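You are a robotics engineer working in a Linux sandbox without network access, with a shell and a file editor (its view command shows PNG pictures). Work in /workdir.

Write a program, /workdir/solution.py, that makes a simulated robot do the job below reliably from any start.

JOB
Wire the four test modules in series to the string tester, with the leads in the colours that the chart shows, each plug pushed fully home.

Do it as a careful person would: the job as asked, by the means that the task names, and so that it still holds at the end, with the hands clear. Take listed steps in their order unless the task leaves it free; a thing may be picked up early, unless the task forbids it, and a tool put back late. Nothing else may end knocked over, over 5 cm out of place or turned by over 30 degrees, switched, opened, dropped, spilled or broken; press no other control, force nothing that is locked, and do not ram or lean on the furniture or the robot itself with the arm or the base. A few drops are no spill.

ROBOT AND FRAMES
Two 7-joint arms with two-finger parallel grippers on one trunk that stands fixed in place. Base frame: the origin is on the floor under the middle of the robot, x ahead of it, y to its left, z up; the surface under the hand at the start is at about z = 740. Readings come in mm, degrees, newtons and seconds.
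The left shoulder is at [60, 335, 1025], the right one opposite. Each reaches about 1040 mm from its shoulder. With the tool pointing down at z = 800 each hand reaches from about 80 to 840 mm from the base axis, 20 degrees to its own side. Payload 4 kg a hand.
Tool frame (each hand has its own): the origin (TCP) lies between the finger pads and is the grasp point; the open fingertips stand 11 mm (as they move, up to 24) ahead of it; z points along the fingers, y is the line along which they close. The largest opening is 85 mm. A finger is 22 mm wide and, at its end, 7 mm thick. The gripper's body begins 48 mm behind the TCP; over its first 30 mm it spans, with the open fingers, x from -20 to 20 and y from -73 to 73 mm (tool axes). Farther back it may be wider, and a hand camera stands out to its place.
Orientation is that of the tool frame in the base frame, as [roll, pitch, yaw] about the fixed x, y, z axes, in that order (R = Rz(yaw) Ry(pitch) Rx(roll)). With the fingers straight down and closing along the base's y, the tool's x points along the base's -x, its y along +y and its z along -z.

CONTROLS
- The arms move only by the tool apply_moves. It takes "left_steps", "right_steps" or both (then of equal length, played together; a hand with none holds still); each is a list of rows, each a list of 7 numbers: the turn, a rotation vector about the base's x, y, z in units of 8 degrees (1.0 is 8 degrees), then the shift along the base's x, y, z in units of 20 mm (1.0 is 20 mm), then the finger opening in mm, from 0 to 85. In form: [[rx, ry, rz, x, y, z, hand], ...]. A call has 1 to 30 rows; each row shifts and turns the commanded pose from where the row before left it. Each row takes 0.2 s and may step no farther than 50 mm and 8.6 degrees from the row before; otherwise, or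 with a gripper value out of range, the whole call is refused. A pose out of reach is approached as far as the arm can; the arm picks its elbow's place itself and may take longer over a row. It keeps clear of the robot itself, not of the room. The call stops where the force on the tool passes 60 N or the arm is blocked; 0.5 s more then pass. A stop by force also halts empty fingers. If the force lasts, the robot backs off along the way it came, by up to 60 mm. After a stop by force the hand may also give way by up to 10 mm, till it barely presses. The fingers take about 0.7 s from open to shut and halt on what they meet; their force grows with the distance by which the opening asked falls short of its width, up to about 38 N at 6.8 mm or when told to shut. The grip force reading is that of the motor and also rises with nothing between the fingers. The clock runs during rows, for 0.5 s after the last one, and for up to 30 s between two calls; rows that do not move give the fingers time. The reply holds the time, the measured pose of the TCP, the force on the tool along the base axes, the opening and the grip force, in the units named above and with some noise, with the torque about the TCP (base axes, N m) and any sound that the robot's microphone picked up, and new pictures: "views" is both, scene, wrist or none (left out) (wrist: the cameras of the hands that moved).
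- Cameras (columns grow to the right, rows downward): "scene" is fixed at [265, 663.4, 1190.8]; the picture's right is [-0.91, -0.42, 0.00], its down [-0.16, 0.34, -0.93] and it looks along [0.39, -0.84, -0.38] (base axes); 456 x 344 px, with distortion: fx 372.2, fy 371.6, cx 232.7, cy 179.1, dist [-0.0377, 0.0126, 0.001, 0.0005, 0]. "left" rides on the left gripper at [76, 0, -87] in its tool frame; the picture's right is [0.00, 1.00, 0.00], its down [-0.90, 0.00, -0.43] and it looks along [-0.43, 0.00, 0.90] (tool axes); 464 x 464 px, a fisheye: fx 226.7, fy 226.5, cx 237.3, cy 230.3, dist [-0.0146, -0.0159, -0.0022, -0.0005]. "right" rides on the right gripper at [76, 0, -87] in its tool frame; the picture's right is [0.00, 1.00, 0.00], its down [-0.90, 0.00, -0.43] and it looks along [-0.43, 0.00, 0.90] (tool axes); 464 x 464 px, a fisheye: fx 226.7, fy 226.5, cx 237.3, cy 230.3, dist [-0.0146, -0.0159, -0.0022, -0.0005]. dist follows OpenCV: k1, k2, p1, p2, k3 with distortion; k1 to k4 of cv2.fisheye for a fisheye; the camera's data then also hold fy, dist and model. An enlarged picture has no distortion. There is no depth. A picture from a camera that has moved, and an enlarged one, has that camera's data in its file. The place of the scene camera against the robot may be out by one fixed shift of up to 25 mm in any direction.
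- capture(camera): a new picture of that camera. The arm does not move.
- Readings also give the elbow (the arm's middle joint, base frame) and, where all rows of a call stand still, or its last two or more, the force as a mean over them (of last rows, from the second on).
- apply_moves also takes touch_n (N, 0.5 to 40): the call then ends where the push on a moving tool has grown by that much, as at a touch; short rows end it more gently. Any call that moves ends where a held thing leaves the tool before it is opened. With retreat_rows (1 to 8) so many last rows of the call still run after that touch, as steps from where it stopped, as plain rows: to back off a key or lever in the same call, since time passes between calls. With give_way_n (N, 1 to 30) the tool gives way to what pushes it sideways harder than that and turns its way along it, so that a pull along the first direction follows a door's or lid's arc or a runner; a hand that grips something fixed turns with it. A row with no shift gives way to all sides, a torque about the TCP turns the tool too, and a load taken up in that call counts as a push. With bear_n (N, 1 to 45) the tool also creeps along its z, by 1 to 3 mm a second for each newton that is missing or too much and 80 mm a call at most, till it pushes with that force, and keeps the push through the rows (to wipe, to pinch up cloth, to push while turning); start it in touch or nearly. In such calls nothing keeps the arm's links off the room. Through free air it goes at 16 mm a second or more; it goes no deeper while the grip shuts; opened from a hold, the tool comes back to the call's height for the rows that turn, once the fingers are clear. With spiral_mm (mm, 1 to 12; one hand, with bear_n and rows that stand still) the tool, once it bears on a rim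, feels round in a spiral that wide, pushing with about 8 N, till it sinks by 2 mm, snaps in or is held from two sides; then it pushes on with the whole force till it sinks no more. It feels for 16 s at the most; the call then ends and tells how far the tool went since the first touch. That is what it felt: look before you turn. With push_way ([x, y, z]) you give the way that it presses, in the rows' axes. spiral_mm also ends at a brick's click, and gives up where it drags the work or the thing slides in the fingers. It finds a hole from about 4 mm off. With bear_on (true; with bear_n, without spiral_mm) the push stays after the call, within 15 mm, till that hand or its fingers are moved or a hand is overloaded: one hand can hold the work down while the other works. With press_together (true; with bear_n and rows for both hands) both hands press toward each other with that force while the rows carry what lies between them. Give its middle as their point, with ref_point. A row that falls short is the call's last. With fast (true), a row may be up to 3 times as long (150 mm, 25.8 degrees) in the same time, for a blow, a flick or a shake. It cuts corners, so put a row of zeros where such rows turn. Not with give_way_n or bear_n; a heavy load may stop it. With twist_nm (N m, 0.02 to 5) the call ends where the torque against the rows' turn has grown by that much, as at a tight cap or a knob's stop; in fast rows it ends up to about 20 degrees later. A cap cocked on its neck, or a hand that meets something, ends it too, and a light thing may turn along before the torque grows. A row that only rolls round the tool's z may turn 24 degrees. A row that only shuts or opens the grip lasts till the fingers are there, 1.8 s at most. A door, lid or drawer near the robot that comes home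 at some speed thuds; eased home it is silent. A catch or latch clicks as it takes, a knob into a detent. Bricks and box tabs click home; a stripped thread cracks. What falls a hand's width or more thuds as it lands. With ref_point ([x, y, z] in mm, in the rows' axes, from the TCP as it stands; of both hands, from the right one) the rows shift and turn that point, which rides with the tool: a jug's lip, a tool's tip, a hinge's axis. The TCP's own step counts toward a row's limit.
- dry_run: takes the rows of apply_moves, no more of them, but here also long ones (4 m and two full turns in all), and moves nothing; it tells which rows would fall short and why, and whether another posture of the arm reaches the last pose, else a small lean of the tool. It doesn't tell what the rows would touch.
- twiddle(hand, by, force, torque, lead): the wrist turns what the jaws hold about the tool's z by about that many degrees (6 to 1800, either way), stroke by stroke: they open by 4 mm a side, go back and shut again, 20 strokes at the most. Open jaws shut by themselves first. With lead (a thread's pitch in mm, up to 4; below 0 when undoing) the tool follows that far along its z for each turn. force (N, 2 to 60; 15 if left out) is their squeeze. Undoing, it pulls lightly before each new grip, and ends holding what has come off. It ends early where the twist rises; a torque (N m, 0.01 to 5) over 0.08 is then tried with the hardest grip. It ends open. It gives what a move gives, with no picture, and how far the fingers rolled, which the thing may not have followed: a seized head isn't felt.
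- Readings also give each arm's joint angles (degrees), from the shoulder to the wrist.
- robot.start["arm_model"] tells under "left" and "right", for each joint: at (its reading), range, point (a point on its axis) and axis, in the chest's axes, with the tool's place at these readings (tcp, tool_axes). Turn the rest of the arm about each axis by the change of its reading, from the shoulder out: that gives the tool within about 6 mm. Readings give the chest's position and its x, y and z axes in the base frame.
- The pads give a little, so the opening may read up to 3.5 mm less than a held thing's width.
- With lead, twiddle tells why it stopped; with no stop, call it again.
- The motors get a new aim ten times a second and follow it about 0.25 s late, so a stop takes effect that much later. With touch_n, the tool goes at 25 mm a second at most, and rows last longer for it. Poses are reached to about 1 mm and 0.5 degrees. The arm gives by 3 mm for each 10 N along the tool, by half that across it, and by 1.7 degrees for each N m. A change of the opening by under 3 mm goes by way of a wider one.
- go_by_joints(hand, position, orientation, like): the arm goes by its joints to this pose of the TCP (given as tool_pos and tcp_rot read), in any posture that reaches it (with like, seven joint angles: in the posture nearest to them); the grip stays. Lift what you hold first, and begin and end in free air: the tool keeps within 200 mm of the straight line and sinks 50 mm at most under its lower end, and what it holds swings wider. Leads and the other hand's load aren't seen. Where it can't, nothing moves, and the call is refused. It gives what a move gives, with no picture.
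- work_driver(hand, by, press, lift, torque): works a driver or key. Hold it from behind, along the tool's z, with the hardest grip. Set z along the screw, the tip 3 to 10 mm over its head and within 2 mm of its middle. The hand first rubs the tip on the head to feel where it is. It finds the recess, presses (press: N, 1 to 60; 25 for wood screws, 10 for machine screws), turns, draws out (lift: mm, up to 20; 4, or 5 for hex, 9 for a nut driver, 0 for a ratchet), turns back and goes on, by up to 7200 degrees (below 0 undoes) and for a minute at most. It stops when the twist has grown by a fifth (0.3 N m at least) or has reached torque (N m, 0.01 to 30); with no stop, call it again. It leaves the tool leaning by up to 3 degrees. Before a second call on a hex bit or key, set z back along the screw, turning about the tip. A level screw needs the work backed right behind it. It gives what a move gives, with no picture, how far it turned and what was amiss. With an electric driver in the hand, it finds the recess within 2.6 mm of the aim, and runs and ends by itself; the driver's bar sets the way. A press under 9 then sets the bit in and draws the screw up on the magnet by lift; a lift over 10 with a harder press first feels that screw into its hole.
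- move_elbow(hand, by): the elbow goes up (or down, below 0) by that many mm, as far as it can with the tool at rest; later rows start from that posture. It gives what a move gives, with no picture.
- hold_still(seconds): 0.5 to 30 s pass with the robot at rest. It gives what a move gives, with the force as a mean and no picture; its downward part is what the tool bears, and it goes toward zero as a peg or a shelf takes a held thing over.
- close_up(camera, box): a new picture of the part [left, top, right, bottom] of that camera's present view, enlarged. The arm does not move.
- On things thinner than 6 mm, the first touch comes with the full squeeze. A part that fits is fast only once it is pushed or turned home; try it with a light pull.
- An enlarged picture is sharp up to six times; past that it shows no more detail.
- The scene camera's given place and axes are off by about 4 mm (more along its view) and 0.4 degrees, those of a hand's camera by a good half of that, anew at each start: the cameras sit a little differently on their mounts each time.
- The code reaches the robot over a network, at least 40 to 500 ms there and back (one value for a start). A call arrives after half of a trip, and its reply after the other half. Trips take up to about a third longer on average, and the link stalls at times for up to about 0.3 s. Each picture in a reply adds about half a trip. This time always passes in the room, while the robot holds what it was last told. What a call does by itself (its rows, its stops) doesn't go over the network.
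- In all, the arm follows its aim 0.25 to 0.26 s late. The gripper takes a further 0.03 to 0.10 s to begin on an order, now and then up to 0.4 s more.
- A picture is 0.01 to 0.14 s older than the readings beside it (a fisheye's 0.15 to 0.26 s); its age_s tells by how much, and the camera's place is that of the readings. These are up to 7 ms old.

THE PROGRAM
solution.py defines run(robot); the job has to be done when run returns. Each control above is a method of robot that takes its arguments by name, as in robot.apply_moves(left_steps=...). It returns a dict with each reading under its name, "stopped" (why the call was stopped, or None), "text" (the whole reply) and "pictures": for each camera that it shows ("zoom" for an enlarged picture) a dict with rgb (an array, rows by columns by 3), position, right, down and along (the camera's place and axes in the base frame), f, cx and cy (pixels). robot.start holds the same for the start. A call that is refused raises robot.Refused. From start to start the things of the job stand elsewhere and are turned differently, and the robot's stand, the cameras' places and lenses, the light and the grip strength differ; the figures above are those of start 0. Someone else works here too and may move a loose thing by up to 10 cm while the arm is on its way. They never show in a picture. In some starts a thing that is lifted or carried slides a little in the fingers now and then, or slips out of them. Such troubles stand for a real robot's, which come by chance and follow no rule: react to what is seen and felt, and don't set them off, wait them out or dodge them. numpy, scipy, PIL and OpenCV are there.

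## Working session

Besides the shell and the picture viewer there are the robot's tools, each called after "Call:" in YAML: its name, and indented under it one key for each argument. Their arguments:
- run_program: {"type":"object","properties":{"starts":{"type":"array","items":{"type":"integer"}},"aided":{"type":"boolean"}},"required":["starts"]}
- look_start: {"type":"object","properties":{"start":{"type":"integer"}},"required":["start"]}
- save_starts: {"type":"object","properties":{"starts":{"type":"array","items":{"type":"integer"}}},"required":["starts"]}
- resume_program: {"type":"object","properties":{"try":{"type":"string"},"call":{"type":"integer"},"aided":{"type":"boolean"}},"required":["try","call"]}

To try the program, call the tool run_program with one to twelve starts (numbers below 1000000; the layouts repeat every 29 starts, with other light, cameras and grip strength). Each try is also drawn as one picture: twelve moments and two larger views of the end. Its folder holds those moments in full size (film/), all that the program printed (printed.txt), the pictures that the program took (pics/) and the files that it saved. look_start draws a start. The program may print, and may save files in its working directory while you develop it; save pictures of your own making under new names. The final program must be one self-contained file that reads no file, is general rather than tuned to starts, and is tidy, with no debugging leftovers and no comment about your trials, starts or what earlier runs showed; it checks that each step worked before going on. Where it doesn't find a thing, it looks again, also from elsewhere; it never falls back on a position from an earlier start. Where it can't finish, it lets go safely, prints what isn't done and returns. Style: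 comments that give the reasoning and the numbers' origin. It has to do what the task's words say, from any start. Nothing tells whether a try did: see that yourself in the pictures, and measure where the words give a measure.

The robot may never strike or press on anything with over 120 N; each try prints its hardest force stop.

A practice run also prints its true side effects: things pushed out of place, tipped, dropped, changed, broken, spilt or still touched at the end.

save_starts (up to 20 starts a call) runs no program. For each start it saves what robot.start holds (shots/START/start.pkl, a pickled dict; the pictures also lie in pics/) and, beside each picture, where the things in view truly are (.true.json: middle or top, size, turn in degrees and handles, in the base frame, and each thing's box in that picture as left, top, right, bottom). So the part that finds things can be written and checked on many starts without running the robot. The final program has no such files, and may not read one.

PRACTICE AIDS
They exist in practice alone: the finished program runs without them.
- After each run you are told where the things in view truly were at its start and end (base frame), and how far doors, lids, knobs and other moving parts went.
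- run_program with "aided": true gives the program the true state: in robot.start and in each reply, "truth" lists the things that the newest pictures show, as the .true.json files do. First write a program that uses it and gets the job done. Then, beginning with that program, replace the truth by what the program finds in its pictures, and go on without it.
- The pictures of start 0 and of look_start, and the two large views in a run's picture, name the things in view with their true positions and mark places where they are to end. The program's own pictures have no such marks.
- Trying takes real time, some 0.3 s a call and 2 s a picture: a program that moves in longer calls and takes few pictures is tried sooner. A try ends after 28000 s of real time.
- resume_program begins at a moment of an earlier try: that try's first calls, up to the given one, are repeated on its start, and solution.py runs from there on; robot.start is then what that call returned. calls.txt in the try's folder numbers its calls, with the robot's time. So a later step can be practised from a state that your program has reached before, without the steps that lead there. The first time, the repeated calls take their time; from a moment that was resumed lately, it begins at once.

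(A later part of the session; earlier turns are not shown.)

```bash
cd /workdir; sed -n 1,330p src/e_job.py
```

```text
# ---------------------------------------------------------------------------------- plans

def hold(angle, bite):
    """A plug's pose in the tool frame with the fingers at `angle` to its pin.

    The pads end 23 mm ahead of the TCP and are 22 mm wide.  Their lower corner passes the plug's
    axis by `bite`; the other stays 4 mm behind its front, to clear the unit when the plug is home."""
    s, c = np.sin(np.radians(angle)), np.cos(np.radians(angle))
    axes = np.array([[-s, 0, -c], [0, 1, 0], [c, 0, -s]])
    return Pose(-axes @ [FRONT - 4 - 23 * c - 11 * s, 0, 23 * s + 11 * c - bite], axes)


def stance_for(held, centre, bearing, pitch):
    """The stance with its camera to `bearing` that puts a held plug at a place and a pitch."""
    pin = held.axes[:, 0]
    lean = pitch + np.degrees(np.arctan2(pin[2], -pin[0]))
    return stance(centre - hand_axes(bearing, lean) @ held.at, bearing, lean)


def nearest_turn(bearing, near):
    return (bearing - near + 180) % 360 - 180 + near


def post(row, hand):
    """Where a hand waits: its camera then takes in its half of the bench and the sockets."""
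    return stance(row.place([-210, 210 * hand.outward, 195]), 360, -5)


def viewpoint(target, bearing, lean, distance):
    """The stance whose camera has the target at that distance, just above the fingers."""
    return stance(target - hand_axes(bearing, lean) @ (CAMERA + distance * SIGHT), bearing, lean)


def footprint(where, z):
    """Points at the height z under the fingertips of a stance, all the way as they shut."""
    points = pose_of(where).place([[x, y, 23] for x in range(-12, 13, 3) for y in (-17, -13, -10, 10, 13, 17)])
    return points * [1, 1, 0] + z * UP


class Plan:
    """One way for a hand to take a plug to its socket.  The hand's bearing at the plug is counted
    from `near`; at the socket the hand faces the row, but for `skew` degrees."""

    def __init__(self, rig, hand, plug, socket, angle, bite, near, skew):
        self.hand, self.plug, self.socket, self.angle, self.skew = hand, plug, socket, angle, skew
        self.held = hold(angle, bite)
        bearing, pitch = angles_of(plug.pose.axes[:, 0])
        self.grasp = stance_for(self.held, plug.pose.at, nearest_turn(bearing + 180, near), pitch)
        self.look = raised(self.grasp, 65)      # from here the whole plug shows above the fingers
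        self.lifted = raised(self.grasp, 55)
        self.facing = 360 + angles_of(rig.row.axes[:, 0])[0] + skew
        self.home = rig.seat(socket).at
        # Half way up and over the bare bench, which is a plain ground to measure the plug against.
        self.show = stance_for(self.held, self.home + rig.row.axes @ [-105, 0, 45], self.facing, -55)
        self.post = post(rig.row, hand)

    def seated(self, held):
        return stance_for(held, self.home, self.facing, -90)

    def way_out(self, where):
        """Back along the fingers till they are clear of the plug, then up and away."""
        back = where - [*(45 * hand_axes(*where[3:])[:, 2]), 0, 0]
        return [back, back + [-35, 0, 60, 0, 35], self.post]

    def route(self):
        seated = self.seated(self.held)
        return [raised(self.look, 40), self.look, self.grasp, self.lifted, self.show,
                raised(seated, 45), seated, *self.way_out(seated)]


def apart(a, b):
    """How unlike two sightings of plugs are; about 1 for 30 mm or 45 degrees."""
    return (np.linalg.norm((a.pose.at - b.pose.at)[:2]) / 30
            + np.linalg.norm(a.pose.axes[:, 0] - b.pose.axes[:, 0]) / 0.8)


class Lead:
    """A lead: its loose plugs as last seen (None: not yet), and its two sockets once it is begun."""

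    def __init__(self, colour):
        self.colour, self.ends, self.sockets = colour, [None, None], ()

    def doubt(self, ends):
        """How unlikely it is that these sightings are its plugs.  A lead lies where it was last
        seen, or else as it was laid out: doubled, with its plugs side by side and 42 mm apart."""
        moved = sum(3 if new is None else 2.5 if old is None else min(2.5, apart(old, new))
                    for old, new in zip(self.ends, ends))
        if len(ends) < 2 or None in ends:
            return moved
        a, b = (plug.pose for plug in ends)
        odd = min(4, abs(np.linalg.norm(a.at - b.at) - 42) / 25 + np.linalg.norm(a.axes[:, 0] - b.axes[:, 0]) / 0.6)
        return min(moved, 1.5 + odd) + 0.2 * odd


def recognise(leads, plugs):
    """Shares out sightings among the leads of their colour in the likeliest way."""
    def shares(order):
        order = iter(order)
        return [(lead, [next(order) for _ in lead.ends]) for lead in leads]

    unseen = [None] * (sum(len(lead.ends) for lead in leads) - len(plugs))
    best = min(map(shares, itertools.permutations(plugs + unseen)),
               key=lambda shared: sum(lead.doubt(ends) for lead, ends in shared))
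    for lead, ends in best:
        lead.ends = [new or old for old, new in zip(lead.ends, ends)]


# ---------------------------------------------------------------------------------- the job

class Job:
    def __init__(self, robot):
        self.hands, self.leads = [Hand(robot, side) for side in HANDS], [Lead(link[0]) for link in CHART]
        self.rig, self.views, self.loose = None, [], []
        self.mishaps = []       # plugs at which an attempt failed, as they lay then

    # ------------------------------------------------------------------------------ setting up

    def set_up(self, shift):
        """Finds the sockets and calibrates both cameras on them.  `shift` varies the viewpoints."""
        for hand in self.hands:
            # About where the hands start: from there a fisheye takes in the whole bench.
            hand.travel(stance([480, 210 * hand.outward, HIGH] + hand.mirrored(shift), 360, -8))
            view = hand.look()
            # Most of what lies just ahead of the hand is bare bench.
            patch = grid(np.arange(480, 640, 8), np.arange(0, 260, 8) * hand.outward, BENCH_Z)
            gain = BENCH_RGB / np.median(view.read(view.rgb, patch).reshape(-1, 3), 0)
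            hand.gain = hand.gain * gain
            view.rgb *= gain.astype(np.float32)
        wide = [hand.wide for hand in self.hands]
        row = find_row(wide)
        if row is None:
            raise Failed("the row of sockets was not found")
        sights = []
        for hand in self.hands:
            side = hand.outward
            for y, swing, lean, distance in ((155, 40, -15, 190), (155, 0, -33, 180),
                                             (295, 0, -5, 280), (295, -45, -15, 190)):
                module = row.place([0, y * side, 0])
                where = viewpoint(module, 360 + swing * side, lean, distance + shift[2])
                if hand.has_room(where) and hand.go(where, rest=2 * SETTLE):
                    view = hand.zoom(module, 50)
                    middles = [find_disc(view, guess) for guess in row.place(DISC_PLACES)]
                    sights += [(hand.side, view, number, view.project(middle))
                               for number, middle in enumerate(middles) if middle is not None]
            hand.go(post(row, hand), rest=SETTLE)
        if any(sum(sight[0] == side for sight in sights) < 3 for side in HANDS):
            raise Failed("too few sockets were made out to calibrate the cameras")
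        row, mounts = calibrate(row, {hand.side: hand.mount for hand in self.hands}, sights)
        for hand in self.hands:
            hand.mount = mounts[hand.side]
        faces = row.place(DISC_PLACES[:, None] + circle(6, 12))
        self.rig = Rig(row, mosaic(wide, "red", faces)[0].mean(1))

    # ------------------------------------------------------------------------------ looking

    def survey(self, shift):
        """Finds the loose plugs, looking from the posts moved by `shift`."""
        rig = self.rig
        for hand in self.hands:
            hand.travel(post(rig.row, hand) + [*hand.mirrored(shift), 0, 0])
        self.views, self.loose = [hand.look() for hand in self.hands], []
        for colour in COLOURS:
            leads = [lead for lead in self.leads if lead.colour == colour and lead.ends]
            wanted, found, plugs = sum(len(lead.ends) for lead in leads), [], []
            for hand, view in zip(self.hands, self.views if leads else ()):
                points = rig.row.at + grid(np.arange(-340, 90, 2.0), np.arange(-295, 295, 2.0) + 205 * hand.outward,
                                           HALF_WIDTH - BOX_HEIGHT)
                for plug in spot_plugs(view, colour, points, 2.0):
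                    if not any(in_line(view, plug, rig.seat(socket)) for socket in rig.seated):
                        # Discs and solar cells look a little like plugs.
                        plug.score -= 0.15 * (rig.row.local(plug.pose.at)[0] > -25)
                        found.append(plug)
            for plug in distinct(found)[:wanted + 4]:
                if len(plugs) < wanted:
                    plug = plug if plug.score > 0.65 else self.examine(plug)
                    if plug.score > 0.5:
                        plugs = distinct(plugs + [plug])
            recognise(leads, plugs)
            self.loose += plugs

    def examine(self, plug):
        """The plug as an enlarged picture from the nearer hand shows it."""
        if plug.view is not None:
            return plug
        hand = min(self.hands, key=lambda hand: abs(hand.pose.at[1] - plug.pose.at[1]))
        view = hand.zoom(plug.pose.at, 55)
        plug = measure_plug([view], plug, self.rig.bench)
        plug.view = view
        return plug

    def clutter(self, plug):
        """The share of the room for the fingers, and of the plug itself, that other things cover."""
        beside = plug.pose.place([[s, t, -5] for s in range(-20, 17, 3) for t in (-20, -16, -12, 12, 16, 20)])
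        on_top = plug.pose.place([[s, 0, 7] for s in range(-28, 13, 2)])
        return covered(self.views, beside).mean() + (mosaic(self.views, plug.colour, on_top)[0] < 0.45).mean()

    def failures_at(self, plug):
        return sum(apart(plug, other) < 0.7 for other in self.mishaps)

    # ------------------------------------------------------------------------------ choosing

    def choices(self):
        """What could go in next, the best first: (lead, plug, its socket, the lead's two sockets).

        A lead is finished before the next is begun, so that the blue ones cannot get mixed up."""
        rig, options = self.rig, []
        begun = [lead for lead in self.leads if lead.sockets and lead.ends]
        if begun:
            return [(lead, plug, socket, lead.sockets) for lead in begun for plug in lead.ends if plug in self.loose
                    for socket in lead.sockets if socket not in rig.seated]
        for colour in COLOURS:
            # From left to right, like the chart, so that no lead has to cross the bench.
            leads = [lead for lead in self.leads if lead.colour == colour and lead.ends]
            leads.sort(key=lambda lead: -np.mean([plug.pose.at[1] for plug in lead.ends if plug] or [0]))
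            links = [link[1:] for link in CHART if link[0] == colour and link[1] not in rig.seated]
            for lead, sockets in zip(leads, links):
                if not all(plug in self.loose for plug in lead.ends):
                    continue
                bend = np.mean([plug.pose.place([-230, 0, 0]) for plug in lead.ends], 0)
                # The link past the tester has little slack, and would lie on the tester's sockets.
                taut = ("module 3 -" in sockets) * sum(f"tester {sign}" not in rig.seated for sign in "+-")
                for (first, second), socket in itertools.product((lead.ends, lead.ends[::-1]), sockets):
                    # Leads on top and near the units go first.  Taking the farther plug to the
                    # socket nearer the lead's bend leaves the other plug lying as it is.
                    cost = (10 * self.clutter(first) + 5 * self.clutter(second) + 2 * self.failures_at(first)
                            + 0.3 * (first.pose.at[0] < second.pose.at[0]) - first.pose.at[0] / 300
                            + np.linalg.norm(bend - rig.sockets[socket]) / 400 + 0.5 * taut)
                    options.append((cost, lead, first, socket, sockets))
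        return [option[1:] for option in sorted(options, key=lambda option: option[0])]

    def clearance(self, plug, *stances):
        """How far the hand stays above everything but that plug on its way through the stances."""
        return self.rig.clearance(between(stances, 20), [other for other in self.loose if apart(other, plug) > 0.6])

    def deepest_plan(self, hand, plug, socket, angle, near, skew):
        """The plan with the deepest bite that clears everything.  The deepest leaves 2.5 mm under
        the fingers; the next passes over a cable, which is 4 mm thick."""
        for bite in (4.5, 2.3):
            plan = Plan(self.rig, hand, plug, socket, angle, bite, near, skew)
            cable = bite > 3 and covered([plug.view], footprint(plan.grasp, self.rig.bench + 2)).mean() > 0.04
            if not cable and self.clearance(plug, plan.look, plan.grasp) > 1:
                return plan
        return None

    def nearer_first(self, y):
        return self.hands if y > self.rig.row.at[1] else self.hands[::-1]

    def plan(self, plug, socket):
        """The best plan for a plug and the posture to begin it in; None if there is none."""
        best, most = None, 0.0
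        hands = self.nearer_first((plug.pose.at[1] + 2 * self.rig.sockets[socket][1]) / 3)
        for angle, hand, skew, near in itertools.product((66, 78, 54), hands, (0, 20), (360, 310, 410)):
            plan = self.deepest_plan(hand, plug, socket, angle, near, -skew * hand.outward)
            if plan is None or (near != 360 and abs(plan.grasp[3] - 360) <= 180):
                continue
            room, posture = hand.best_posture(plan.route())
            if room > most:
                best, most = (plan, posture), room
            if room > ROOM:
                break
        return best

    # ------------------------------------------------------------------------------ one plug

    def get_ready(self, hand, posture, route):
        """Moves the idle hand aside, so that the hands stay 400 mm apart, and takes the posture."""
        idle = self.hands[hand is self.hands[0]]
        needed = max(idle.outward * where[1] for where in route) + 400
        if idle.outward * idle.stance[1] < needed - 30:
            idle.travel(stance([idle.stance[0] - 50, idle.outward * needed, idle.stance[2] + 30], 360, 0))
        hand.take_posture(posture)

    def withdraw(self, hand):
        hand.grip(OPEN)
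        hand.go(raised(hand.stance, max(0, self.rig.bench + 150 - hand.stance[2])), post(self.rig.row, hand),
                rest=SETTLE)

    @staticmethod
    def close_on(hand, grasp):
        """Comes down gently on a grasp and shuts the fingers."""
        hand.must_go(raised(grasp, 18))
        hand.go(grasp + [*(hand.aim.at - hand.pose.at), 0, 0], touch_n=8)
        if hand.pose.at[2] > grasp[2] + 3:
            raise Failed("the fingers came down on something")
        hand.grip(0)

    def pick(self, plan):
        """Looks at the plug from close by and grips it.  Gives the plan as it stands then."""
        hand, views, way = plan.hand, [plan.plug.view], [raised(plan.look, 40)]
        for _ in range(3):
            hand.must_go(*way, plan.look, rest=SETTLE)
            view = hand.zoom(plan.plug.pose.at, 45)
            plug = measure_plug(views + [view], plan.plug, self.rig.bench)
            if plug.score < 0.7 and views:      # it may have been moved since the first view
                plug = best_of([plug, measure_plug([view], plan.plug, self.rig.bench)])
            if plug.score < 0.5:
                raise Failed("the plug is no longer where it was seen")
            moved, plug.view, views, way = apart(plug, plan.plug), view, [], []
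            plan = self.deepest_plan(hand, plug, plan.socket, plan.angle, plan.grasp[3], plan.skew)
            if plan is None:
                raise Failed("there is no room for the fingers")
            if moved < 0.5:
                break
        self.close_on(hand, plan.grasp)
        if not 12.5 < hand.width < 17.2:        # 14 mm across its faces and 16.5 across its edges
            raise Failed(f"the fingers shut to {hand.width:.1f} mm, which is not a plug")
        return plan

    def cable_across(self, hand, socket, colours):
        """The way (x, y) in which to sweep a cable off a socket; None if none is seen to cross it."""
        hole, ring = self.rig.sockets[socket], circle(DISC_RADIUS + 2.2, 48)    # inside the lettering
        crossings = ring[covered([hand.zoom(hole, 30)], hole + ring, colours), :2]
        if len(crossings) < 3:
            return None
        # Square to the cable: towards the robot, or else to the side that it is on already.
        across = np.linalg.svd(crossings - crossings.mean(0))[2][1]
        return across * np.sign(-across[0] if abs(across[0]) > 0.5 else across @ crossings.mean(0))

    def look_in_hand(self, plan, held):
        """Lifts the plug and gives its pose in the tool frame, which was `held` when last known."""
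        hand = plan.hand
        hand.must_go(raised(hand.stance, 55), plan.show)
        expected = hand.pose @ held
        view = hand.zoom(expected.place([[TIP, 0, 0], [BOOT_END, 0, 0]]), 12)
        plug = measure_held(view, plan.plug.colour, expected, hand.width)
        held = hand.pose.inverse() @ plug.pose
        if plug.score < 0.6 or self.rig.clearance([plan.seated(held)]) < 0:
            raise Failed("the plug does not sit well in the fingers")
        return held
```

```bash
cd /workdir; sed -n 330,620p src/e_job.py; cat dev/dbg.py dev/res.py dev/lg.sh dev/build.py dev/t21.py
```

```text
    def sweep(self, plan, held, way):
        """Slides the held plug's pin past the hole and so ploughs a cable off the socket.  It has to
        touch the unit, for at a height of 2 mm it rides over a cable."""
        hand = plan.hand
        # Over the unit's front edge, which keeps the cable from springing back; any other way only
        # so far that the fingers stay short of the panel and of the next plug.
        end = np.clip(80 * np.array([*way, 0.0]), [-48, -17, 0], 17)
        begin, beside = -16 * unit(end), 6 * np.cross(UP, unit(end))
        start = raised(plan.seated(held), TIP - FRONT) + [*(begin + beside), 0, 0]
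        hand.must_go(raised(start, 29), raised(start, 6))
        hand.go(raised(start, -3), touch_n=2)
        hand.play([[0, 0, 0, *((end - begin) / 20 / 12), 0]] * 12, bear_n=2, push_way=[0, 0, -1])

    def clear_socket(self, plan, held, way):
        """Sweeps the socket that way, if one is given, and again while a cable is seen on it (but
        for its own colour: the held plug's cable hangs in that view).  Gives the plug's pose."""
        held = self.look_in_hand(plan, held)
        for _ in range(3):
            if way is not None:
                self.sweep(plan, held, way)
                held = self.look_in_hand(plan, held)
                way = self.cable_across(plan.hand, plan.socket, set(COLOURS) - {plan.plug.colour})
        return held

    def push_in(self, plan, held):
        """Sets the pin over the hole and pushes.  Tells whether the plug snapped in."""
        hand, tip, hole = plan.hand, held.place([TIP, 0, 0]), self.rig.sockets[plan.socket]
        touching = raised(plan.seated(held), TIP - FRONT)
        hand.must_go(raised(touching, 29), raised(touching, 5), rest=1)
        # The arm stops up to 2 mm from its aim, but its reading is right.
        for height in (3.5, 2.5):
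            miss = hole + height * UP - hand.pose.place(tip)
            if np.hypot(*miss[:2]) > 0.4:
                hand.must_go(hand.stance + [*miss, 0, 0], rest=1)
        hand.play([[0] * 7] * 3, bear_n=20, spiral_mm=4, push_way=[0, 0, -1],
                  ref_point=(hand.pose.axes @ tip).tolist())
        return "snap" in hand.reply["text"]

    def proud(self, view, socket, colour):
        """By how much a plug stands out of its socket in a view; None if none is made out."""
        seat = self.rig.seat(socket)
        plug = best_of(fit_outline([view], colour, seat.shifted(out * UP), [3, 0.4, 0.4, 0.3, 0.02, 0.02],
                                   [3, 2, 1, 1], roll) for out in (0, 6) for roll in (0, 0.5, -0.5))
        return plug.pose.at[2] - seat.at[2] if plug.score > 0.45 else None

    def insert(self, plan, held, cable):
        """Pushes the held plug in, lets go and sees that it is home.  If it is not, it is drawn out
        again and the socket is swept.  If that does not help, it is laid down."""
        hand, socket = plan.hand, plan.socket
        try:
            for way in (cable, (-1, 0), (0, 1), (0, -1)):
                held = self.clear_socket(plan, held, way)
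                if self.push_in(plan, held):
                    grasp = hand.stance
                    back, *away = plan.way_out(grasp)
                    hand.grip(OPEN)
                    hand.go(back, rest=SETTLE)
                    view = hand.zoom(self.rig.sockets[socket] + 22 * UP, 35)
                    if (self.proud(view, socket, plan.plug.colour) or 0) < HOME:
                        hand.go(*away, rest=SETTLE)
                        return
                    hand.must_go(grasp)
                    hand.grip(0)
            hand.must_go(raised(hand.stance, 55))
            raise Failed("the plug does not go home")
        except Failed:
            if 8 < hand.width < OPEN - 3:
                hand.go(plan.lifted)
                hand.go(plan.grasp, touch_n=4)
            raise

    def wire(self, plan, posture):
        """Takes a loose plug to its socket."""
        hand = plan.hand
        cable = self.cable_across(self.nearer_first(plan.home[1])[0], plan.socket, COLOURS)
        self.get_ready(hand, posture, plan.route())
        try:
            plan = self.pick(plan)
            # The fingers centre the plug and square it up as they shut.
            lay = hand.pose.inverse() @ plan.plug.pose
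            held = Pose(lay.at * [1, 0, 1], frame_along(lay.axes[:, 0] * [1, 0, 1], plan.held.axes[:, 2]))
            self.insert(plan, held, cable)
        except Failed:
            self.withdraw(hand)
            raise

    # ------------------------------------------------------------------------------ awkward plugs

    def clear_spots(self, lead, plug):
        """Places on the open bench near a plug, with how bad each is, the best first.  The way there
        should be bare too, or the plug takes along what it crosses.  A lead that is in at one end
        is not pulled tight: the shortest has 420 mm of cable."""
        row, spots = self.rig.row, []
        for spot in np.vstack([circle(radius, 16) for radius in (45, 75, 110)]) + plug.pose.at:
            spot[2] = self.rig.bench + HALF_WIDTH
            x, y, _ = row.local(spot)
            if -250 < x < -95 and abs(y) < 370:
                pull = sum(max(0, np.linalg.norm(spot - self.rig.sockets[socket]) - 330)
                           for socket in lead.sockets if socket in self.rig.seated)
                around = spot + np.vstack([circle(radius, 24) for radius in (8, 16, 24, 32, 40)]) - 5 * UP
                way = np.arange(12, np.linalg.norm(spot - plug.pose.at), 2)[:, None] * unit(spot - plug.pose.at)
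                spots.append((covered(self.views, around).mean() + pull / 100 + len(way) / 1000
                              + covered(self.views, plug.pose.at + way - 5 * UP).sum() / 50, spot))
        return sorted(spots, key=lambda spot: spot[0])

    def look_closely(self, plug):
        """The plug as two views show it, the second from straight over it."""
        hand = self.nearer_first(plug.pose.at[1])[0]
        where = viewpoint(plug.pose.at, 360, -13, 240)
        self.get_ready(hand, None, [where])
        hand.travel(where)
        view = hand.zoom(plug.pose.at, 70)
        plug = measure_plug([plug.view, view], plug, self.rig.bench)
        plug.view = view
        hand.travel(post(self.rig.row, hand))
        if plug.score < 0.5:
            raise Failed("the plug is no longer where it was seen")
        return plug

    def move_aside(self, lead, plug):
        """Moves a plug that cannot be taken where it lies onto the open bench, and lays it along
        the row.  For that any grip will do: on its body, its boot, its pin or its cable.  Gives
        where the plug should be then, or None if there is no such grip."""
        bearing, pitch = angles_of(plug.pose.axes[:, 0])
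        swing = np.clip(90 - bearing % 180, -60, 60)
        grasps = []
        for along, flip, lean in itertools.product((-2, -27, 24, -44), (180, 0), (0, -20, 20, -40, 40)):
            point, heading = plug.pose.place([along, 0, 0]), nearest_turn(bearing + flip, 360)
            sink = 4.5 - 9 * abs(np.sin(np.radians(lean)))      # of the fingertips' middle, past the axis
            grasp = stance(point - sink * UP - 23 * hand_axes(heading, lean)[:, 2], heading, lean)
            if self.clearance(plug, raised(grasp, 60), grasp) > 1:
                cost = (10 * covered([plug.view], footprint(grasp, point[2] - 3)).mean() + abs(along) / 100
                        + abs(lean) / 100 + abs(heading - 360) / 1000)
                grasps.append((cost, along, flip, grasp))
        grasps.sort(key=lambda option: option[0])
        # What has failed here before is passed over.
        grasps = grasps[3 * max(0, self.failures_at(plug) - 2):][:8]
        for (_, along, flip, grasp), (_, spot), hand in itertools.product(
                grasps, self.clear_spots(lead, plug)[:2], self.nearer_first(plug.pose.at[1])):
            heading = grasp[3] + swing
            lean = np.clip(grasp[4] + (-pitch if flip else pitch), -30, 30)
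            grip = pose_of(grasp).local(plug.pose.place([along, 0, 0]))
            down = stance(spot + along * pitched(bearing + swing, 0) - hand_axes(heading, lean) @ grip, heading, lean)
            carry = [raised(grasp, 30), raised(down, max(30, grasp[2] + 30 - down[2])), raised(down, 20)]
            route = [raised(grasp, 100), grasp, *carry, down, raised(down, 100)]
            room, posture = hand.best_posture(route)
            if room > 2 and self.rig.clearance(between([grasp, *carry], 20)) > 0:
                break
        else:
            return None
        self.get_ready(hand, posture, route)
        try:
            hand.must_go(route[0])
            self.close_on(hand, grasp)
            if hand.width < 1.5:
                raise Failed("the fingers shut on nothing")
            hand.must_go(*carry)
            hand.go(down, touch_n=4)
        finally:
            self.withdraw(hand)
        return Plug(plug.colour, Pose(spot, frame_along(pitched(bearing + swing, 0))), 0.0)

    def drag_out(self, plug):
        """Draws a plug that leaves no room for a finger beside it towards the robot, under the shut
        fingertips.  These keep 2 mm from the front of the units.  Gives where it should be then."""
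        row, hand = self.rig.row, self.nearer_first(plug.pose.at[1])[0]
        x, y, z = row.local(plug.pose.place([-2, 0, 0]))
        press = stance(row.place([min(x, -43) if z < 0 else x, y, z + HALF_WIDTH + 24]), 360, 0)
        pull = -row.axes[:, 0] * np.clip(x + 115, 30, 100)
        route = [raised(press, 100), press, press + [*pull, 0, 0]]
        self.get_ready(hand, hand.best_posture(route)[1], route)
        try:
            hand.grip(0)
            hand.must_go(route[0], raised(press, 35), rest=1)
            hand.go(raised(press, -5) + [*(hand.aim.at - hand.pose.at), 0, 0], touch_n=4)
            hand.play([[0, 0, 0, *(pull / 20 / 15), 0]] * 15, bear_n=4)
            hand.go(raised(hand.stance, 40))
        finally:
            self.withdraw(hand)
        return Plug(plug.colour, plug.pose.shifted(pull), 0.0)

    # ------------------------------------------------------------------------------ the whole

    def advance(self):
        """Puts in one more plug, or moves one to where it can be taken.  Tells whether one went in."""
        examined = {}
        for lead, sighting, socket, sockets in self.choices():
            plug = examined.setdefault(sighting, (lead, None))[1] or self.examine(sighting)
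            examined[sighting] = lead, plug
            found = plug.score > 0.5 and self.failures_at(plug) < 2 and self.plan(plug, socket)
            if found:
                self.mishaps.append(plug)
                self.wire(*found)
                self.mishaps.pop()
                lead.ends.remove(sighting)
                lead.sockets, self.rig.seated[socket] = sockets, lead.colour
                return True
        awkward = [(min([cost for cost, _ in self.clear_spots(lead, plug)], default=1) + self.failures_at(plug) / 5,
                    lead, sighting, plug) for sighting, (lead, plug) in examined.items() if plug.score > 0.5]
        if not awkward:
            raise Failed("the next plug was not found")
        _, lead, sighting, plug = min(awkward, key=lambda option: option[0])
        self.mishaps.append(plug)
        plug = self.look_closely(plug)
        lead.ends[lead.ends.index(sighting)] = self.move_aside(lead, plug) or self.drag_out(plug)
        return False

    def reseat(self, socket, colour, out):
        """Draws a plug that stands `out` too high from its socket, and puts it in again."""
        rig, hand = self.rig, self.nearer_first(self.rig.sockets[socket][1])[0]
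        # Should that fail, this is where it is laid down.
        lay = Pose(rig.sockets[socket] + [-130, 0, HALF_WIDTH - BOX_HEIGHT], frame_along([0, hand.outward, 0]))
        plan = Plan(rig, hand, Plug(colour, lay, 0.0), socket, 66, 4.5, 360, 0)
        grasp = raised(plan.seated(plan.held), out)
        way_in = [*plan.way_out(grasp)[::-1], grasp]
        hand.travel(plan.post)
        self.get_ready(hand, hand.best_posture(way_in + [plan.show, plan.lifted, plan.grasp])[1], way_in)
        try:
            hand.must_go(*way_in)
            hand.grip(0)
            self.insert(plan, plan.held, (-1, 0))
        except Failed:
            self.withdraw(hand)
            raise

    def inspect(self):
        """Looks at every plug once more, since later leads may have tugged at it.  One that has come
        out counts as loose again.  Tells whether all were home."""
        rig, faults = self.rig, {}
        for socket in sorted(rig.seated, key=lambda socket: rig.sockets[socket][1]):
            hole = rig.sockets[socket]
            hand = self.nearer_first(hole[1])[0]
            for swing in (0, 20, -20):      # a cable may hang in the way
                where = viewpoint(hole + 22 * UP, 360 + swing, -50, 260)
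                self.get_ready(hand, None, [where])
                hand.travel(where)
                view = hand.zoom(hole + 22 * UP, 40)
                out = self.proud(view, socket, rig.seated[socket])
                if out is not None and out < HOME:
                    faults.pop(socket, None)
                    break
                if out is not None or find_disc(view, hole) is not None:
                    faults[socket] = out
        for hand in self.hands:
            hand.travel(post(rig.row, hand))
        for socket, out in faults.items():
            lead = next(lead for lead in self.leads if socket in lead.sockets)
            del rig.seated[socket]
            lead.ends.append(None)
            if out is not None:
                self.reseat(socket, lead.colour, out)
                lead.ends.pop()
                rig.seated[socket] = lead.colour
        return not faults

    def work(self):
        setbacks = inspections = 0
        while setbacks < 10 and inspections < 4:
            # After a setback the hands look from somewhere else.
            shift = ((0, 0, 0), (-50, 40, 10), (30, -50, 30))[setbacks % 3]
            try:
                if self.rig is None:
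                    self.set_up(shift)
                elif any(lead.ends for lead in self.leads):
                    self.survey(shift)
                    setbacks = 0 if self.advance() else setbacks + 1
                else:
                    inspections += 1
                    if self.inspect():
                        return
            except Failed as failure:
                print("Trying again:", failure)
                setbacks += 1
        raise Failed("trying again did not help")

    def give_up(self, reason):
        """Takes the hands away, which hold nothing by now, and says what is left to do."""
        for hand in self.hands if self.rig else ():
            self.withdraw(hand)
        seated = self.rig.seated if self.rig else ()
        missing = [f"{link[0]} plug in {socket}" for link in CHART for socket in link[1:] if socket not in seated]
        print(f"Stopped, as {reason}.  Not done:", ", ".join(missing) or "the last check of the plugs")


def run(robot):
    job = Job(robot)
    try:
        job.work()
    except (Failed, robot.Refused) as failure:
        job.give_up(failure)
# ---- debugging tail (never part of the final program)
import time as _time, json as _json, pickle as _pickle
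np.set_printoptions(precision=2,suppress=True,linewidth=220)
_LOG=open('dbg.txt','w'); _T0=_time.time(); _S={'n':0,'clock':0,'truth':[],'last':{}}
def _log(*a):
    print(f"[{_S['n']:3d} {_S['clock']:5.0f}s {_time.time()-_T0:5.0f}r]",*a,file=_LOG,flush=True)
def _pl(p):
    b,q=angles_of(p.pose.axes[:,0]); tt=[np.array(t['centre']) for t in _S['truth'] if t['name']==p.colour+' banana plug']
    e=''
    if tt: t=min(tt,key=lambda t:np.linalg.norm(t-p.pose.at)); e=f" err{(p.pose.at-t).round(1)}"
    return f"{p.colour}{p.pose.at.round(1)} b{b:.0f} p{q:.0f} s{p.score:.2f}{e}"
class _Spy:
    def __init__(s,r): s._r=r; s.start=r.start; s.Refused=r.Refused
    def __getattr__(s,k):
        f=getattr(s._r,k)
        def g(**kw):
            try: o=f(**kw)
            except s._r.Refused as e: _log('REFUSED',k,e); raise
            _S['n']+=1; _S['clock']=o.get('clock',_S['clock'])
            if 'left_tool_pos' in o: _S['last']=o
            if o.get('truth'): _S['truth']=o['truth']
            ex=[l[:200] for l in o['text'].split('\n') if any(w in l for w in('heard','stopped','out of reach','first touch','short','slid','left the'))]
            if ex: _log('   >>',k,' | '.join(ex))
            if 'bear_n' in kw: _log('   bear from',_S['prev'][[a for a in kw if '_steps' in a][0][:-6]+'_tool_pos']+np.array(kw.get('ref_point',[0,0,0])))
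            if _S.get('verbose') and k=='apply_moves':
                sd=[a for a in kw if '_steps' in a][0][:-6]; _log('     mv',len(kw[sd+'_steps']),o[sd+'_tool_pos'],'F',o[sd+'_force'],'w',o[sd+'_opening'])
            _S['prev']=_S['last']
            if k=='go_by_joints': _log('   joints',kw['hand'],np.round(kw['like']),'->',np.round(o[kw['hand']+'_joint angles']))
            for cam,p in (o.get('pictures') or {}).items():
                _S['pic']=_S.get('pic',0)+1
                cv2.imwrite(f"p{_S['n']:03d}.png",np.asarray(p['rgb'])[:,:,::-1])
                _json.dump({**{a:(np.asarray(b).tolist() if not isinstance(b,str) else b) for a,b in p.items() if a!='rgb'},'side':kw.get('camera'),'truth':o.get('truth'),'tool':[_S['last'].get(kw.get('camera','')+x) for x in('_tool_pos','_tcp_rot')]},open(f"p{_S['n']:03d}.json",'w'))
            return o
        return g
def _wrap(cls,name,after):
    f=getattr(cls,name) if cls else globals()[name]
    def g(*a,**k):
        o=f(*a,**k); after(o,*a,**k); return o
    if cls: setattr(cls,name,g)
    else: globals()[name]=g
def _setup(o,j,*a):
    _log('rig',j.rig.row.at,np.degrees(rotvec(j.rig.row.axes)),[h.mount.at-CAMERA for h in j.hands],{k[-3:]:int(v[1]) for k,v in j.rig.sockets.items()})
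    _pickle.dump(({h.side:{'mount':(h.mount.at,h.mount.axes),'gain':h.gain} for h in j.hands},j.rig.row.at,j.rig.row.axes),open('cal.pkl','wb'))
_wrap(Job,'set_up',_setup)
def _cal(o,row,m,sights):
    r=[]
    for side,v,n,px in sights:
        v.pose=v.tool@o[1][side]; d=o[0].place(DISC_PLACES[n]); r.append(np.linalg.norm(v.project(d)-px)*v.mm_per_pixel(d))
    _log('cal',len(r),np.round(r,2))
_wrap(None,'calibrate',_cal)
_wrap(Job,'survey',lambda o,j,*a:_log('survey','; '.join(_pl(p) for p in j.loose)))
_wrap(None,'measure_plug',lambda o,v,*a,**k:_log('  measure',len(v),_pl(o)))
_wrap(Job,'choices',lambda o,j:_log('NEXT',*([_pl(o[0][1]),o[0][2],'clutter %.2f'%j.clutter(o[0][1])] if o else [])))
_wrap(Job,'plan',lambda o,j,p,sock:_log('  plan',sock,*([o[0].hand.side,o[0].angle,o[0].skew,o[0].grasp.round(),'repose' if o[1] is not None else ''] if o else ['NONE',_pl(p)])))
_wrap(Job,'pick',lambda o,j,*a:_log('  picked w',o.hand.width,'err',o.hand.pose.at-o.grasp[:3],(o.angle,round(float(23*np.sin(np.radians(o.angle))+11*np.cos(np.radians(o.angle))+(o.held.axes.T@o.held.at)[2]),1))))
_wrap(Job,'move_aside',lambda o,j,l,p:o and (_log('  ASIDE',_pl(p),'->',_pl(o)),_print('aside')))
_wrap(Job,'drag_out',lambda o,j,p:(_log('  DRAG',_pl(p),'->',_pl(o)),_print('drag')))
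_wrap(Job,'cable_across',lambda o,j,h,s,c:o is not None and _log('  CABLE',s,o))
_wrap(Job,'sweep',lambda o,j,p,h,w:_log('  SWEEP',np.round(w,1)))
_wrap(Job,'inspect',lambda o,j:_log('INSPECT',o))
def _held(o,v,c,e,x):
    _log('  held',e.local(o.pose.at),np.degrees(rotvec(e.axes.T@o.pose.axes)),_pl(o))
_wrap(None,'measure_held',_held)
def _push(o,j,plan,held):
    h=plan.hand; P=h.pose@held
    _log('  push',o,'off',P.at-plan.home,'tilt',P.axes[:2,0]*57,'F',h.reply[h.side+'_force'],'w',h.width,'SNAP' if 'snap' in h.reply['text'] else '')
_wrap(Job,'push_in',_push)
_wrap(Job,'proud',lambda o,j,v,s,c:_log('  proud',s,o,[t['centre'] for t in _S['truth'] if 'plug' in t['name'] and np.linalg.norm(np.array(t['centre'])-j.rig.sockets[s])<40]))
_run=run; _print=print
def print(*a,**k):
    if 'file' in k: return _print(*a,**k)
    _log('PRINT',*a)
    if 'plug is in' not in str(a[0]): _print(*a,**k)
def run(robot):
    r=_Spy(robot); _run(r)
    r.capture(camera='left'); r.capture(camera='right'); r.capture(camera='scene')
    L=[];cur=None
    for t in _S['truth']:
        if 'lead' in t['name']: cur=[t['name'][:3]]; L.append(cur)
        elif 'plug' in t['name'] and cur is not None: cur.append(t['centre'])
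    _log('END',L)
    _print('real',round(_time.time()-_T0))
# python3 dev/res.py RUN CALL [extra tail]  -> solution.py that carries on from that call
import sys,pickle,re,subprocess,numpy as np,json,glob
run,n=sys.argv[1],int(sys.argv[2])
eyes,at,axes=pickle.load(open(f'/workdir/runs/{run}/cal.pkl','rb'))
st=pickle.load(open(f'/workdir/shots/{int(run.split("start")[1])%29}/start.pkl','rb'))
keep={k:st[k] for k in ('arm_model','chest position','chest axes')}
seated=[]
for l in open(f'/workdir/runs/{run}/dbg.txt'):
    m=re.match(r'\[ *(\d+) .*proud (module \d .|tester .)',l)
    if m and int(m[1])<=n: seated.append(m[2])
js=lambda o:json.dumps(o,default=lambda a:np.asarray(a).tolist())
open('/tmp/res_tail.py','w').write(f'''
_R=_json.loads({js([eyes,at,axes,keep,seated])!r}); _S['verbose']=True
_init=Job.__init__
def _init2(j,r):
    o=dict(r.hold_still(seconds=0.5)); o['pictures']={{s:r.capture(camera=s)['pictures'][s] for s in HANDS}}
    r.start={{**_R[3],**o}}; _init(j,r)
    for h in j.hands:
        h.stance[3]=nearest_turn(h.stance[3],360); h.mount=Pose(*_R[0][h.side]['mount']); h.gain=np.array(_R[0][h.side]['gain'])
    j.rig=Rig(Pose(_R[1],_R[2]),np.array([1,0,0,1,0,1,0,1,1,0.]))
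    for lead,link in zip(j.leads,CHART):
        for s in link[1:]:
            if s in _R[4]: lead.ends.pop(); lead.sockets=link[1:]; j.rig.seated[s]=link[0]
Job.__init__=_init2
''')
subprocess.run(['python3','/workdir/dev/build.py','/workdir/dev/dbg.py','/tmp/res_tail.py']+sys.argv[3:])
print(seated)
#!/bin/bash
# lg.sh RUN FROM TO [pattern]
awk -v a=$2 -v b=$3 '{n=substr($0,2,3)+0; if(n>=a&&n<=b)print}' /workdir/runs/$1/dbg.txt | grep -E "${4:-NEXT|plan |ASIDE|DRAG|PRINT|push |CABLE|SWEEP|picked|force on the tool passed|out of reach|left the|heard: [^s]|joints}" | sed 's/; the commanded.*//; s/ *[0-9]*s *[0-9]*r\]/]/; s/tilt.*F/F/' | cut -c1-${W:-150}
import sys,glob
parts=[open(f).read().rstrip('\n') for f in sorted(glob.glob('/workdir/src/[a-z]_*.py'))]
parts+=[open(f).read().rstrip('\n') for f in sys.argv[1:]]
open('/workdir/solution.py','w').write('\n\n\n'.join(parts)+'\n')
compile(open('/workdir/solution.py').read(),'solution.py','exec')
from lib import *
import sys
# args: cols scale run:n,n run:n,...   (nearest picture at or before n)
ims=[];lab=[]
for a in sys.argv[3:]:
    run,ns=a.split(':')
    have=sorted(int(f[-7:-4]) for f in glob.glob(f'/workdir/runs/{run}/p[0-9][0-9][0-9].png'))
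    for n in ns.split(','):
        n=max(h for h in have if h<=int(n))
        i=cv2.imread(f'/workdir/runs/{run}/p{n:03d}.png'); sc=float(sys.argv[2])
        ims.append(cv2.resize(i,None,fx=sc,fy=sc,interpolation=cv2.INTER_AREA if sc<1 else cv2.INTER_CUBIC)); lab.append(f'{run[4:]}:{n}')
sheet(ims,int(sys.argv[1]),labels=lab)
```

```bash
cd /workdir; W=190 dev/lg.sh 019_start40 130 280 "NEXT|plan |ASIDE|DRAG|PRINT|push |CABLE|SWEEP|picked|force on the tool passed|out of reach|left the|heard: [^s]|joints|held|proud"; echo; W=190 dev/lg.sh 019_start40 370 999 "NEXT|plan |ASIDE|DRAG|PRINT|push |CABLE|SWEEP|picked|force on the tool passed|out of reach|left the|heard|joints|held|proud|INSP|END"; ls runs/019_start40 | head -30
```

```text
[130]   plan module 2 + NONE blue[684.9  19.  746.4] b107 p0 s1.00 err[-0.1  0.  -0.6]
[142]   ASIDE blue[684.7  19.  746.4] b107 p0 s1.00 err[35.7 21.  -1.6] -> blue[643.1   1.7 746.4] b90 p0 s0.00 err[-5.9  3.7 -1.6]
[146] NEXT blue[649.5  -0.1 746.4] b113 p0 s0.88 err[ 0.5  1.9 -1.6] module 2 + clutter 0.00
[147]   plan module 2 + right 66 0 [654. -13. 770. 295.  24.] 
[148]   CABLE module 2 + [0.29 0.96]
[154]   picked w 15.8 err [-0.    0.21 -1.29] (66, 2.3)
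[156]   held [-0.05  0.01  0.03] [ 0.   -0.28  0.01] blue[642.7 125.4 835.1] b-180 p-54 s1.00 err[-0.3  0.4 -0.9]
[159]   SWEEP [0.3 1. ]
[161]   held [0.01 0.13 0.17] [ 0.   -2.43  1.56] blue[642.8 124.9 834.9] b-177 p-52 s1.00 err[-1.2 -0.1 -2.1]
[162]   CABLE module 2 + [-0.79  0.61]
[165]   SWEEP [-0.8  0.6]
[167]   held [-0.25  0.01 -0.26] [-0.    3.64 -0.16] blue[641.7 125.4 835.8] b-177 p-56 s1.00 err[-0.3  0.4 -1.2]
[168]   CABLE module 2 + [0.32 0.95]
[171]   SWEEP [0.3 0.9]
[173]   held [0.13 0.03 0.19] [ 0.   -3.83  0.27] blue[641.1 124.8 834.7] b-177 p-52 s1.00 err[ 0.1 -0.2 -1.3]
[174]   CABLE module 2 + [-0.58  0.81]
[177]   push False off [ 0.2  -0.14  1.61] F [0.1, -2.1, 8.4] w 14.0 
[179]   held [-0.98 -0.09 -0.46] [-0.    5.65 -2.07] blue[638.5 127.4 826.8] b180 p-57 s1.00 err[-0.5  0.4 -1.2]
[182]   SWEEP [-1  0]
[184]   held [-0.41 -0.08 -0.37] [-0.    5.21  0.28] blue[645.  124.5 834.9] b180 p-63 s1.00 err[ 0.  -0.5 -1.1]
[185]   CABLE module 2 + [-0.44 -0.9 ]
[188]   SWEEP [-0.4 -0.9]
[190]   held [-0.35  0.04 -0.14] [ 0.    2.55 -0.24] blue[642.8 124.8 835.7] b-180 p-65 s1.00 err[-0.2 -0.2 -1.3]
[195]    >> apply_moves the right tool went since the first touch: [-0.4, 0.1, -7.8] | heard: snap | stopped in row 3 (right hand): it sank and bears again, or is held from two sides
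[195]   push True off [ 0.16  0.21 -0.91] F [1.1, 0.2, 0.2] w 14.0 SNAP
[198]   proud module 2 + 1.697120177548868 [[748.0, 125.0, 790.0]]
[201]    >> apply_moves stopped in row 5 (right hand): the held thing left the tool
[203] PRINT Trying again: the right hand was stopped: stopped in row 5 (right hand): the held thing left the tool
[208] NEXT blue[754.8 123.6 775.5] b156 p-84 s0.88 err[  6.8  -1.4 -17.5] module 2 + clutter 0.84
[208]   plan module 2 + NONE blue[754.8 123.6 775.5] b156 p-84 s0.88 err[  6.8  -1.4 -17.5]
[212] PRINT Trying again: the plug is no longer where it was seen
[216] NEXT blue[774.1 110.4 746.9] b152 p0 s0.91 err[ 26.1 -14.6 -46.1] module 2 + clutter 0.76
[216]   plan module 2 + NONE blue[774.1 110.4 746.9] b152 p0 s0.91 err[ 26.1 -14.6 -46.1]
[220] PRINT Trying again: the plug is no longer where it was seen
[225] NEXT blue[779.6 105.4 747.4] b148 p0 s0.88 err[ 31.6 -19.6 -45.6] module 2 + clutter 0.66
[225]   plan module 2 + NONE blue[779.6 105.4 747.4] b148 p0 s0.88 err[ 31.6 -19.6 -45.6]
[229] PRINT Trying again: the plug is no longer where it was seen
[234] NEXT blue[756.1 124.1 773.8] b151 p-85 s0.86 err[  8.1  -0.9 -19.2] module 2 + clutter 0.90
[234]   plan module 2 + NONE blue[756.1 124.1 773.8] b151 p-85 s0.86 err[  8.1  -0.9 -19.2]
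[243]    >> apply_moves heard: pop
[246]   ASIDE blue[746.9 124.5 788.5] b-152 p-86 s0.61 err[ -1.1 -50.5  -1.5] -> blue[636.9 124.5 746.4] b-92 p0 s0.00 err[-8.1 30.5 -0.6]
[249] NEXT blue[647.3  95.8 746.4] b-127 p0 s0.87 err[ 2.3  1.8 -0.6] module 2 + clutter 0.09
[250]   plan module 2 + left 66 0 [651. 102. 770. 416.  24.] repose
[251]   CABLE module 2 + [-0.38  0.92]
[253]    joints left [-25.  54. -87.  87.  58.  87. -61.] -> [-25.  54. -87.  87.  58.  87. -61.]
[258]   picked w 14.1 err [ 0.48 -0.08 -0.07] (66, 2.3)
[260]   held [ 0.82  0.15 -0.15] [0.   0.66 1.26] blue[642.5 123.5 833.3] b-177 p-56 s1.00 err[-0.5  0.5 -1.7]
[263]   SWEEP [-0.4  0.9]
[265]   held [-0.11 -0.01 -0.68] [-0.    4.23 -0.27] blue[642.5 123.7 832.7] b-178 p-60 s1.00 err[-0.5 -0.3 -1.3]
[270]    >> apply_moves the left tool went since the first touch: [0.4, -0.6, -8.2] | heard: snap | stopped in row 3 (left hand): it sank and bears again, or is held from two sides
[270]   push True off [ 1.3  -0.31 -2.25] F [-0.2, 1.0, 0.2] w 14.1 SNAP
[273]   proud module 2 + -0.13962423940279223 [[747.0, 126.0, 790.0]]
[274]    >> apply_moves stopped in row 9 (left hand): the force on the tool passed its limit at 76 N (the readings are from after the stop)
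[278] NEXT blue[ 604.7 -374.3  746.4] b-104 p0 s0.95 err[ 0.7 -2.3 -0.6] module 3 + clutter 0.05
[279]   plan module 3 + right 66 0 [ 607. -363.  767.  437.   24.] repose

[371]   proud tester - 2.023199995993423 [[748.0, 20.0, 791.0]]
[374]   proud tester - 1.5284984740553682 [[748.0, 20.0, 791.0]]
[376]   proud tester - None [[748.0, 20.0, 791.0]]
[378]   proud module 2 + 1.372900780009104 [[748.0, 126.0, 791.0]]
[380]   proud module 2 - 0.7915375508659963 [[748.0, 175.0, 790.0]]
[382]   proud module 1 - 0.9539381783774843 [[748.0, 265.0, 790.0]]
[384]   proud module 1 + 0.4354677328789194 [[748.0, 315.0, 790.0]]
[386]    joints left [-10.  31. -40.  87.  24.  65. -35.] -> [ -9.  31. -40.  87.  24.  65. -35.]
[390]    joints left [-15.  34. -50.  87.  30.  68. -40.] -> [-14.  33. -47.  87.  29.  67. -39.]
[393]    >> apply_moves heard: pop
[394]   held [ 0.14  0.07 -0.93] [0.   4.08 0.46] black[644.   19.9 832.2] b-179 p-59 s1.00 err[-0.  -0.1 -1.8]
[397]   SWEEP [-1  0]
[399]   held [-0.44 -0.06 -0.18] [-0.    3.4  -0.22] black[644.5  20.6 833. ] b-180 p-62 s0.96 err[ 0.5 -0.4 -0. ]
[404]    >> apply_moves the left tool went since the first touch: [-0.2, -0.1, -6.6] | heard: snap | stopped in row 3 (left hand): it sank and bears again, or is held from two sides
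[404]   push True off [ 0.5   0.16 -0.6 ] F [-0.8, 0.1, 0.7] w 14.0 SNAP
[407]   proud tester - -0.5532574880451193 [[748.0, 20.0, 790.0]]
[408] INSPECT False
[410]    joints right [ -44.   82. -112.  125.  120.   95.  -77.] -> [ -45.   79. -110.  125.  119.   91.  -78.]
[412]   proud module 4 - 0.29524463814254887 [[748.0, -325.0, 790.0]]
[414]   proud module 4 + 0.3662792653683482 [[748.0, -275.0, 790.0]]
[416]   proud module 3 + 0.7352313144849631 [[748.0, -185.0, 790.0]]
[419]   proud module 3 - -0.06140119760095786 [[748.0, -135.0, 790.0]]
[422]   proud tester + 0.5154555991357483 [[748.0, -30.0, 790.0]]
[425]   proud tester - -0.4208902605798812 [[748.0, 20.0, 790.0]]
[427]   proud module 2 + 0.8253662435519118 [[748.0, 126.0, 791.0]]
[429]   proud module 2 - 0.30122785521541573 [[748.0, 175.0, 790.0]]
[431]   proud module 1 - 0.20687422093294572 [[748.0, 265.0, 790.0]]
[433]   proud module 1 + 0.3137249487375584 [[748.0, 315.0, 790.0]]
[435]    joints left [-10.  31. -40.  87.  24.  65. -35.] -> [-10.  31. -40.  87.  23.  65. -34.]
[437] INSPECT True
[440] END [['bla', [748.0, 265.0, 790.0], [748.0, 20.0, 790.0]], ['red', [748.0, -275.0, 790.0], [748.0, -30.0, 790.0]], ['blu', [748.0, 315.0, 790.0], [748.0, 175.0, 790.0]], ['blu', [748.0
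cal.pkl
calls.txt
dbg.txt
film
film.png
p002.json
p002.png
p006.json
p006.png
p008.json
p008.png
p010.json
p010.png
p012.json
p012.png
p014.json
p014.png
p017.json
p017.png
p019.json
p019.png
p021.json
p021.png
p023.json
p023.png
p027.json
p027.png
p028.json
p028.png
p029.json
```

```bash
cd /workdir; sed -n '195,203p;268,277p' runs/019_start40/calls.txt | cut -c1-200; cd dev; python3 t21.py 4 0.75 019_start40:148,162,174,190,198,205,273,276
```

```text
195 341.8 s apply_moves
196 342.9 s apply_moves
197 344.2 s apply_moves
198 344.4 s close_up
199 345.5 s apply_moves
200 346.8 s apply_moves
201 348.5 s apply_moves
202 349.6 s apply_moves
203 352.7 s apply_moves
268 453.7 s apply_moves
269 454.8 s apply_moves
270 474.0 s apply_moves
271 475.1 s apply_moves
272 476.4 s apply_moves
273 476.6 s close_up
274 479.6 s apply_moves
275 481.5 s apply_moves
276 483.2 s apply_moves
277 483.4 s capture
```

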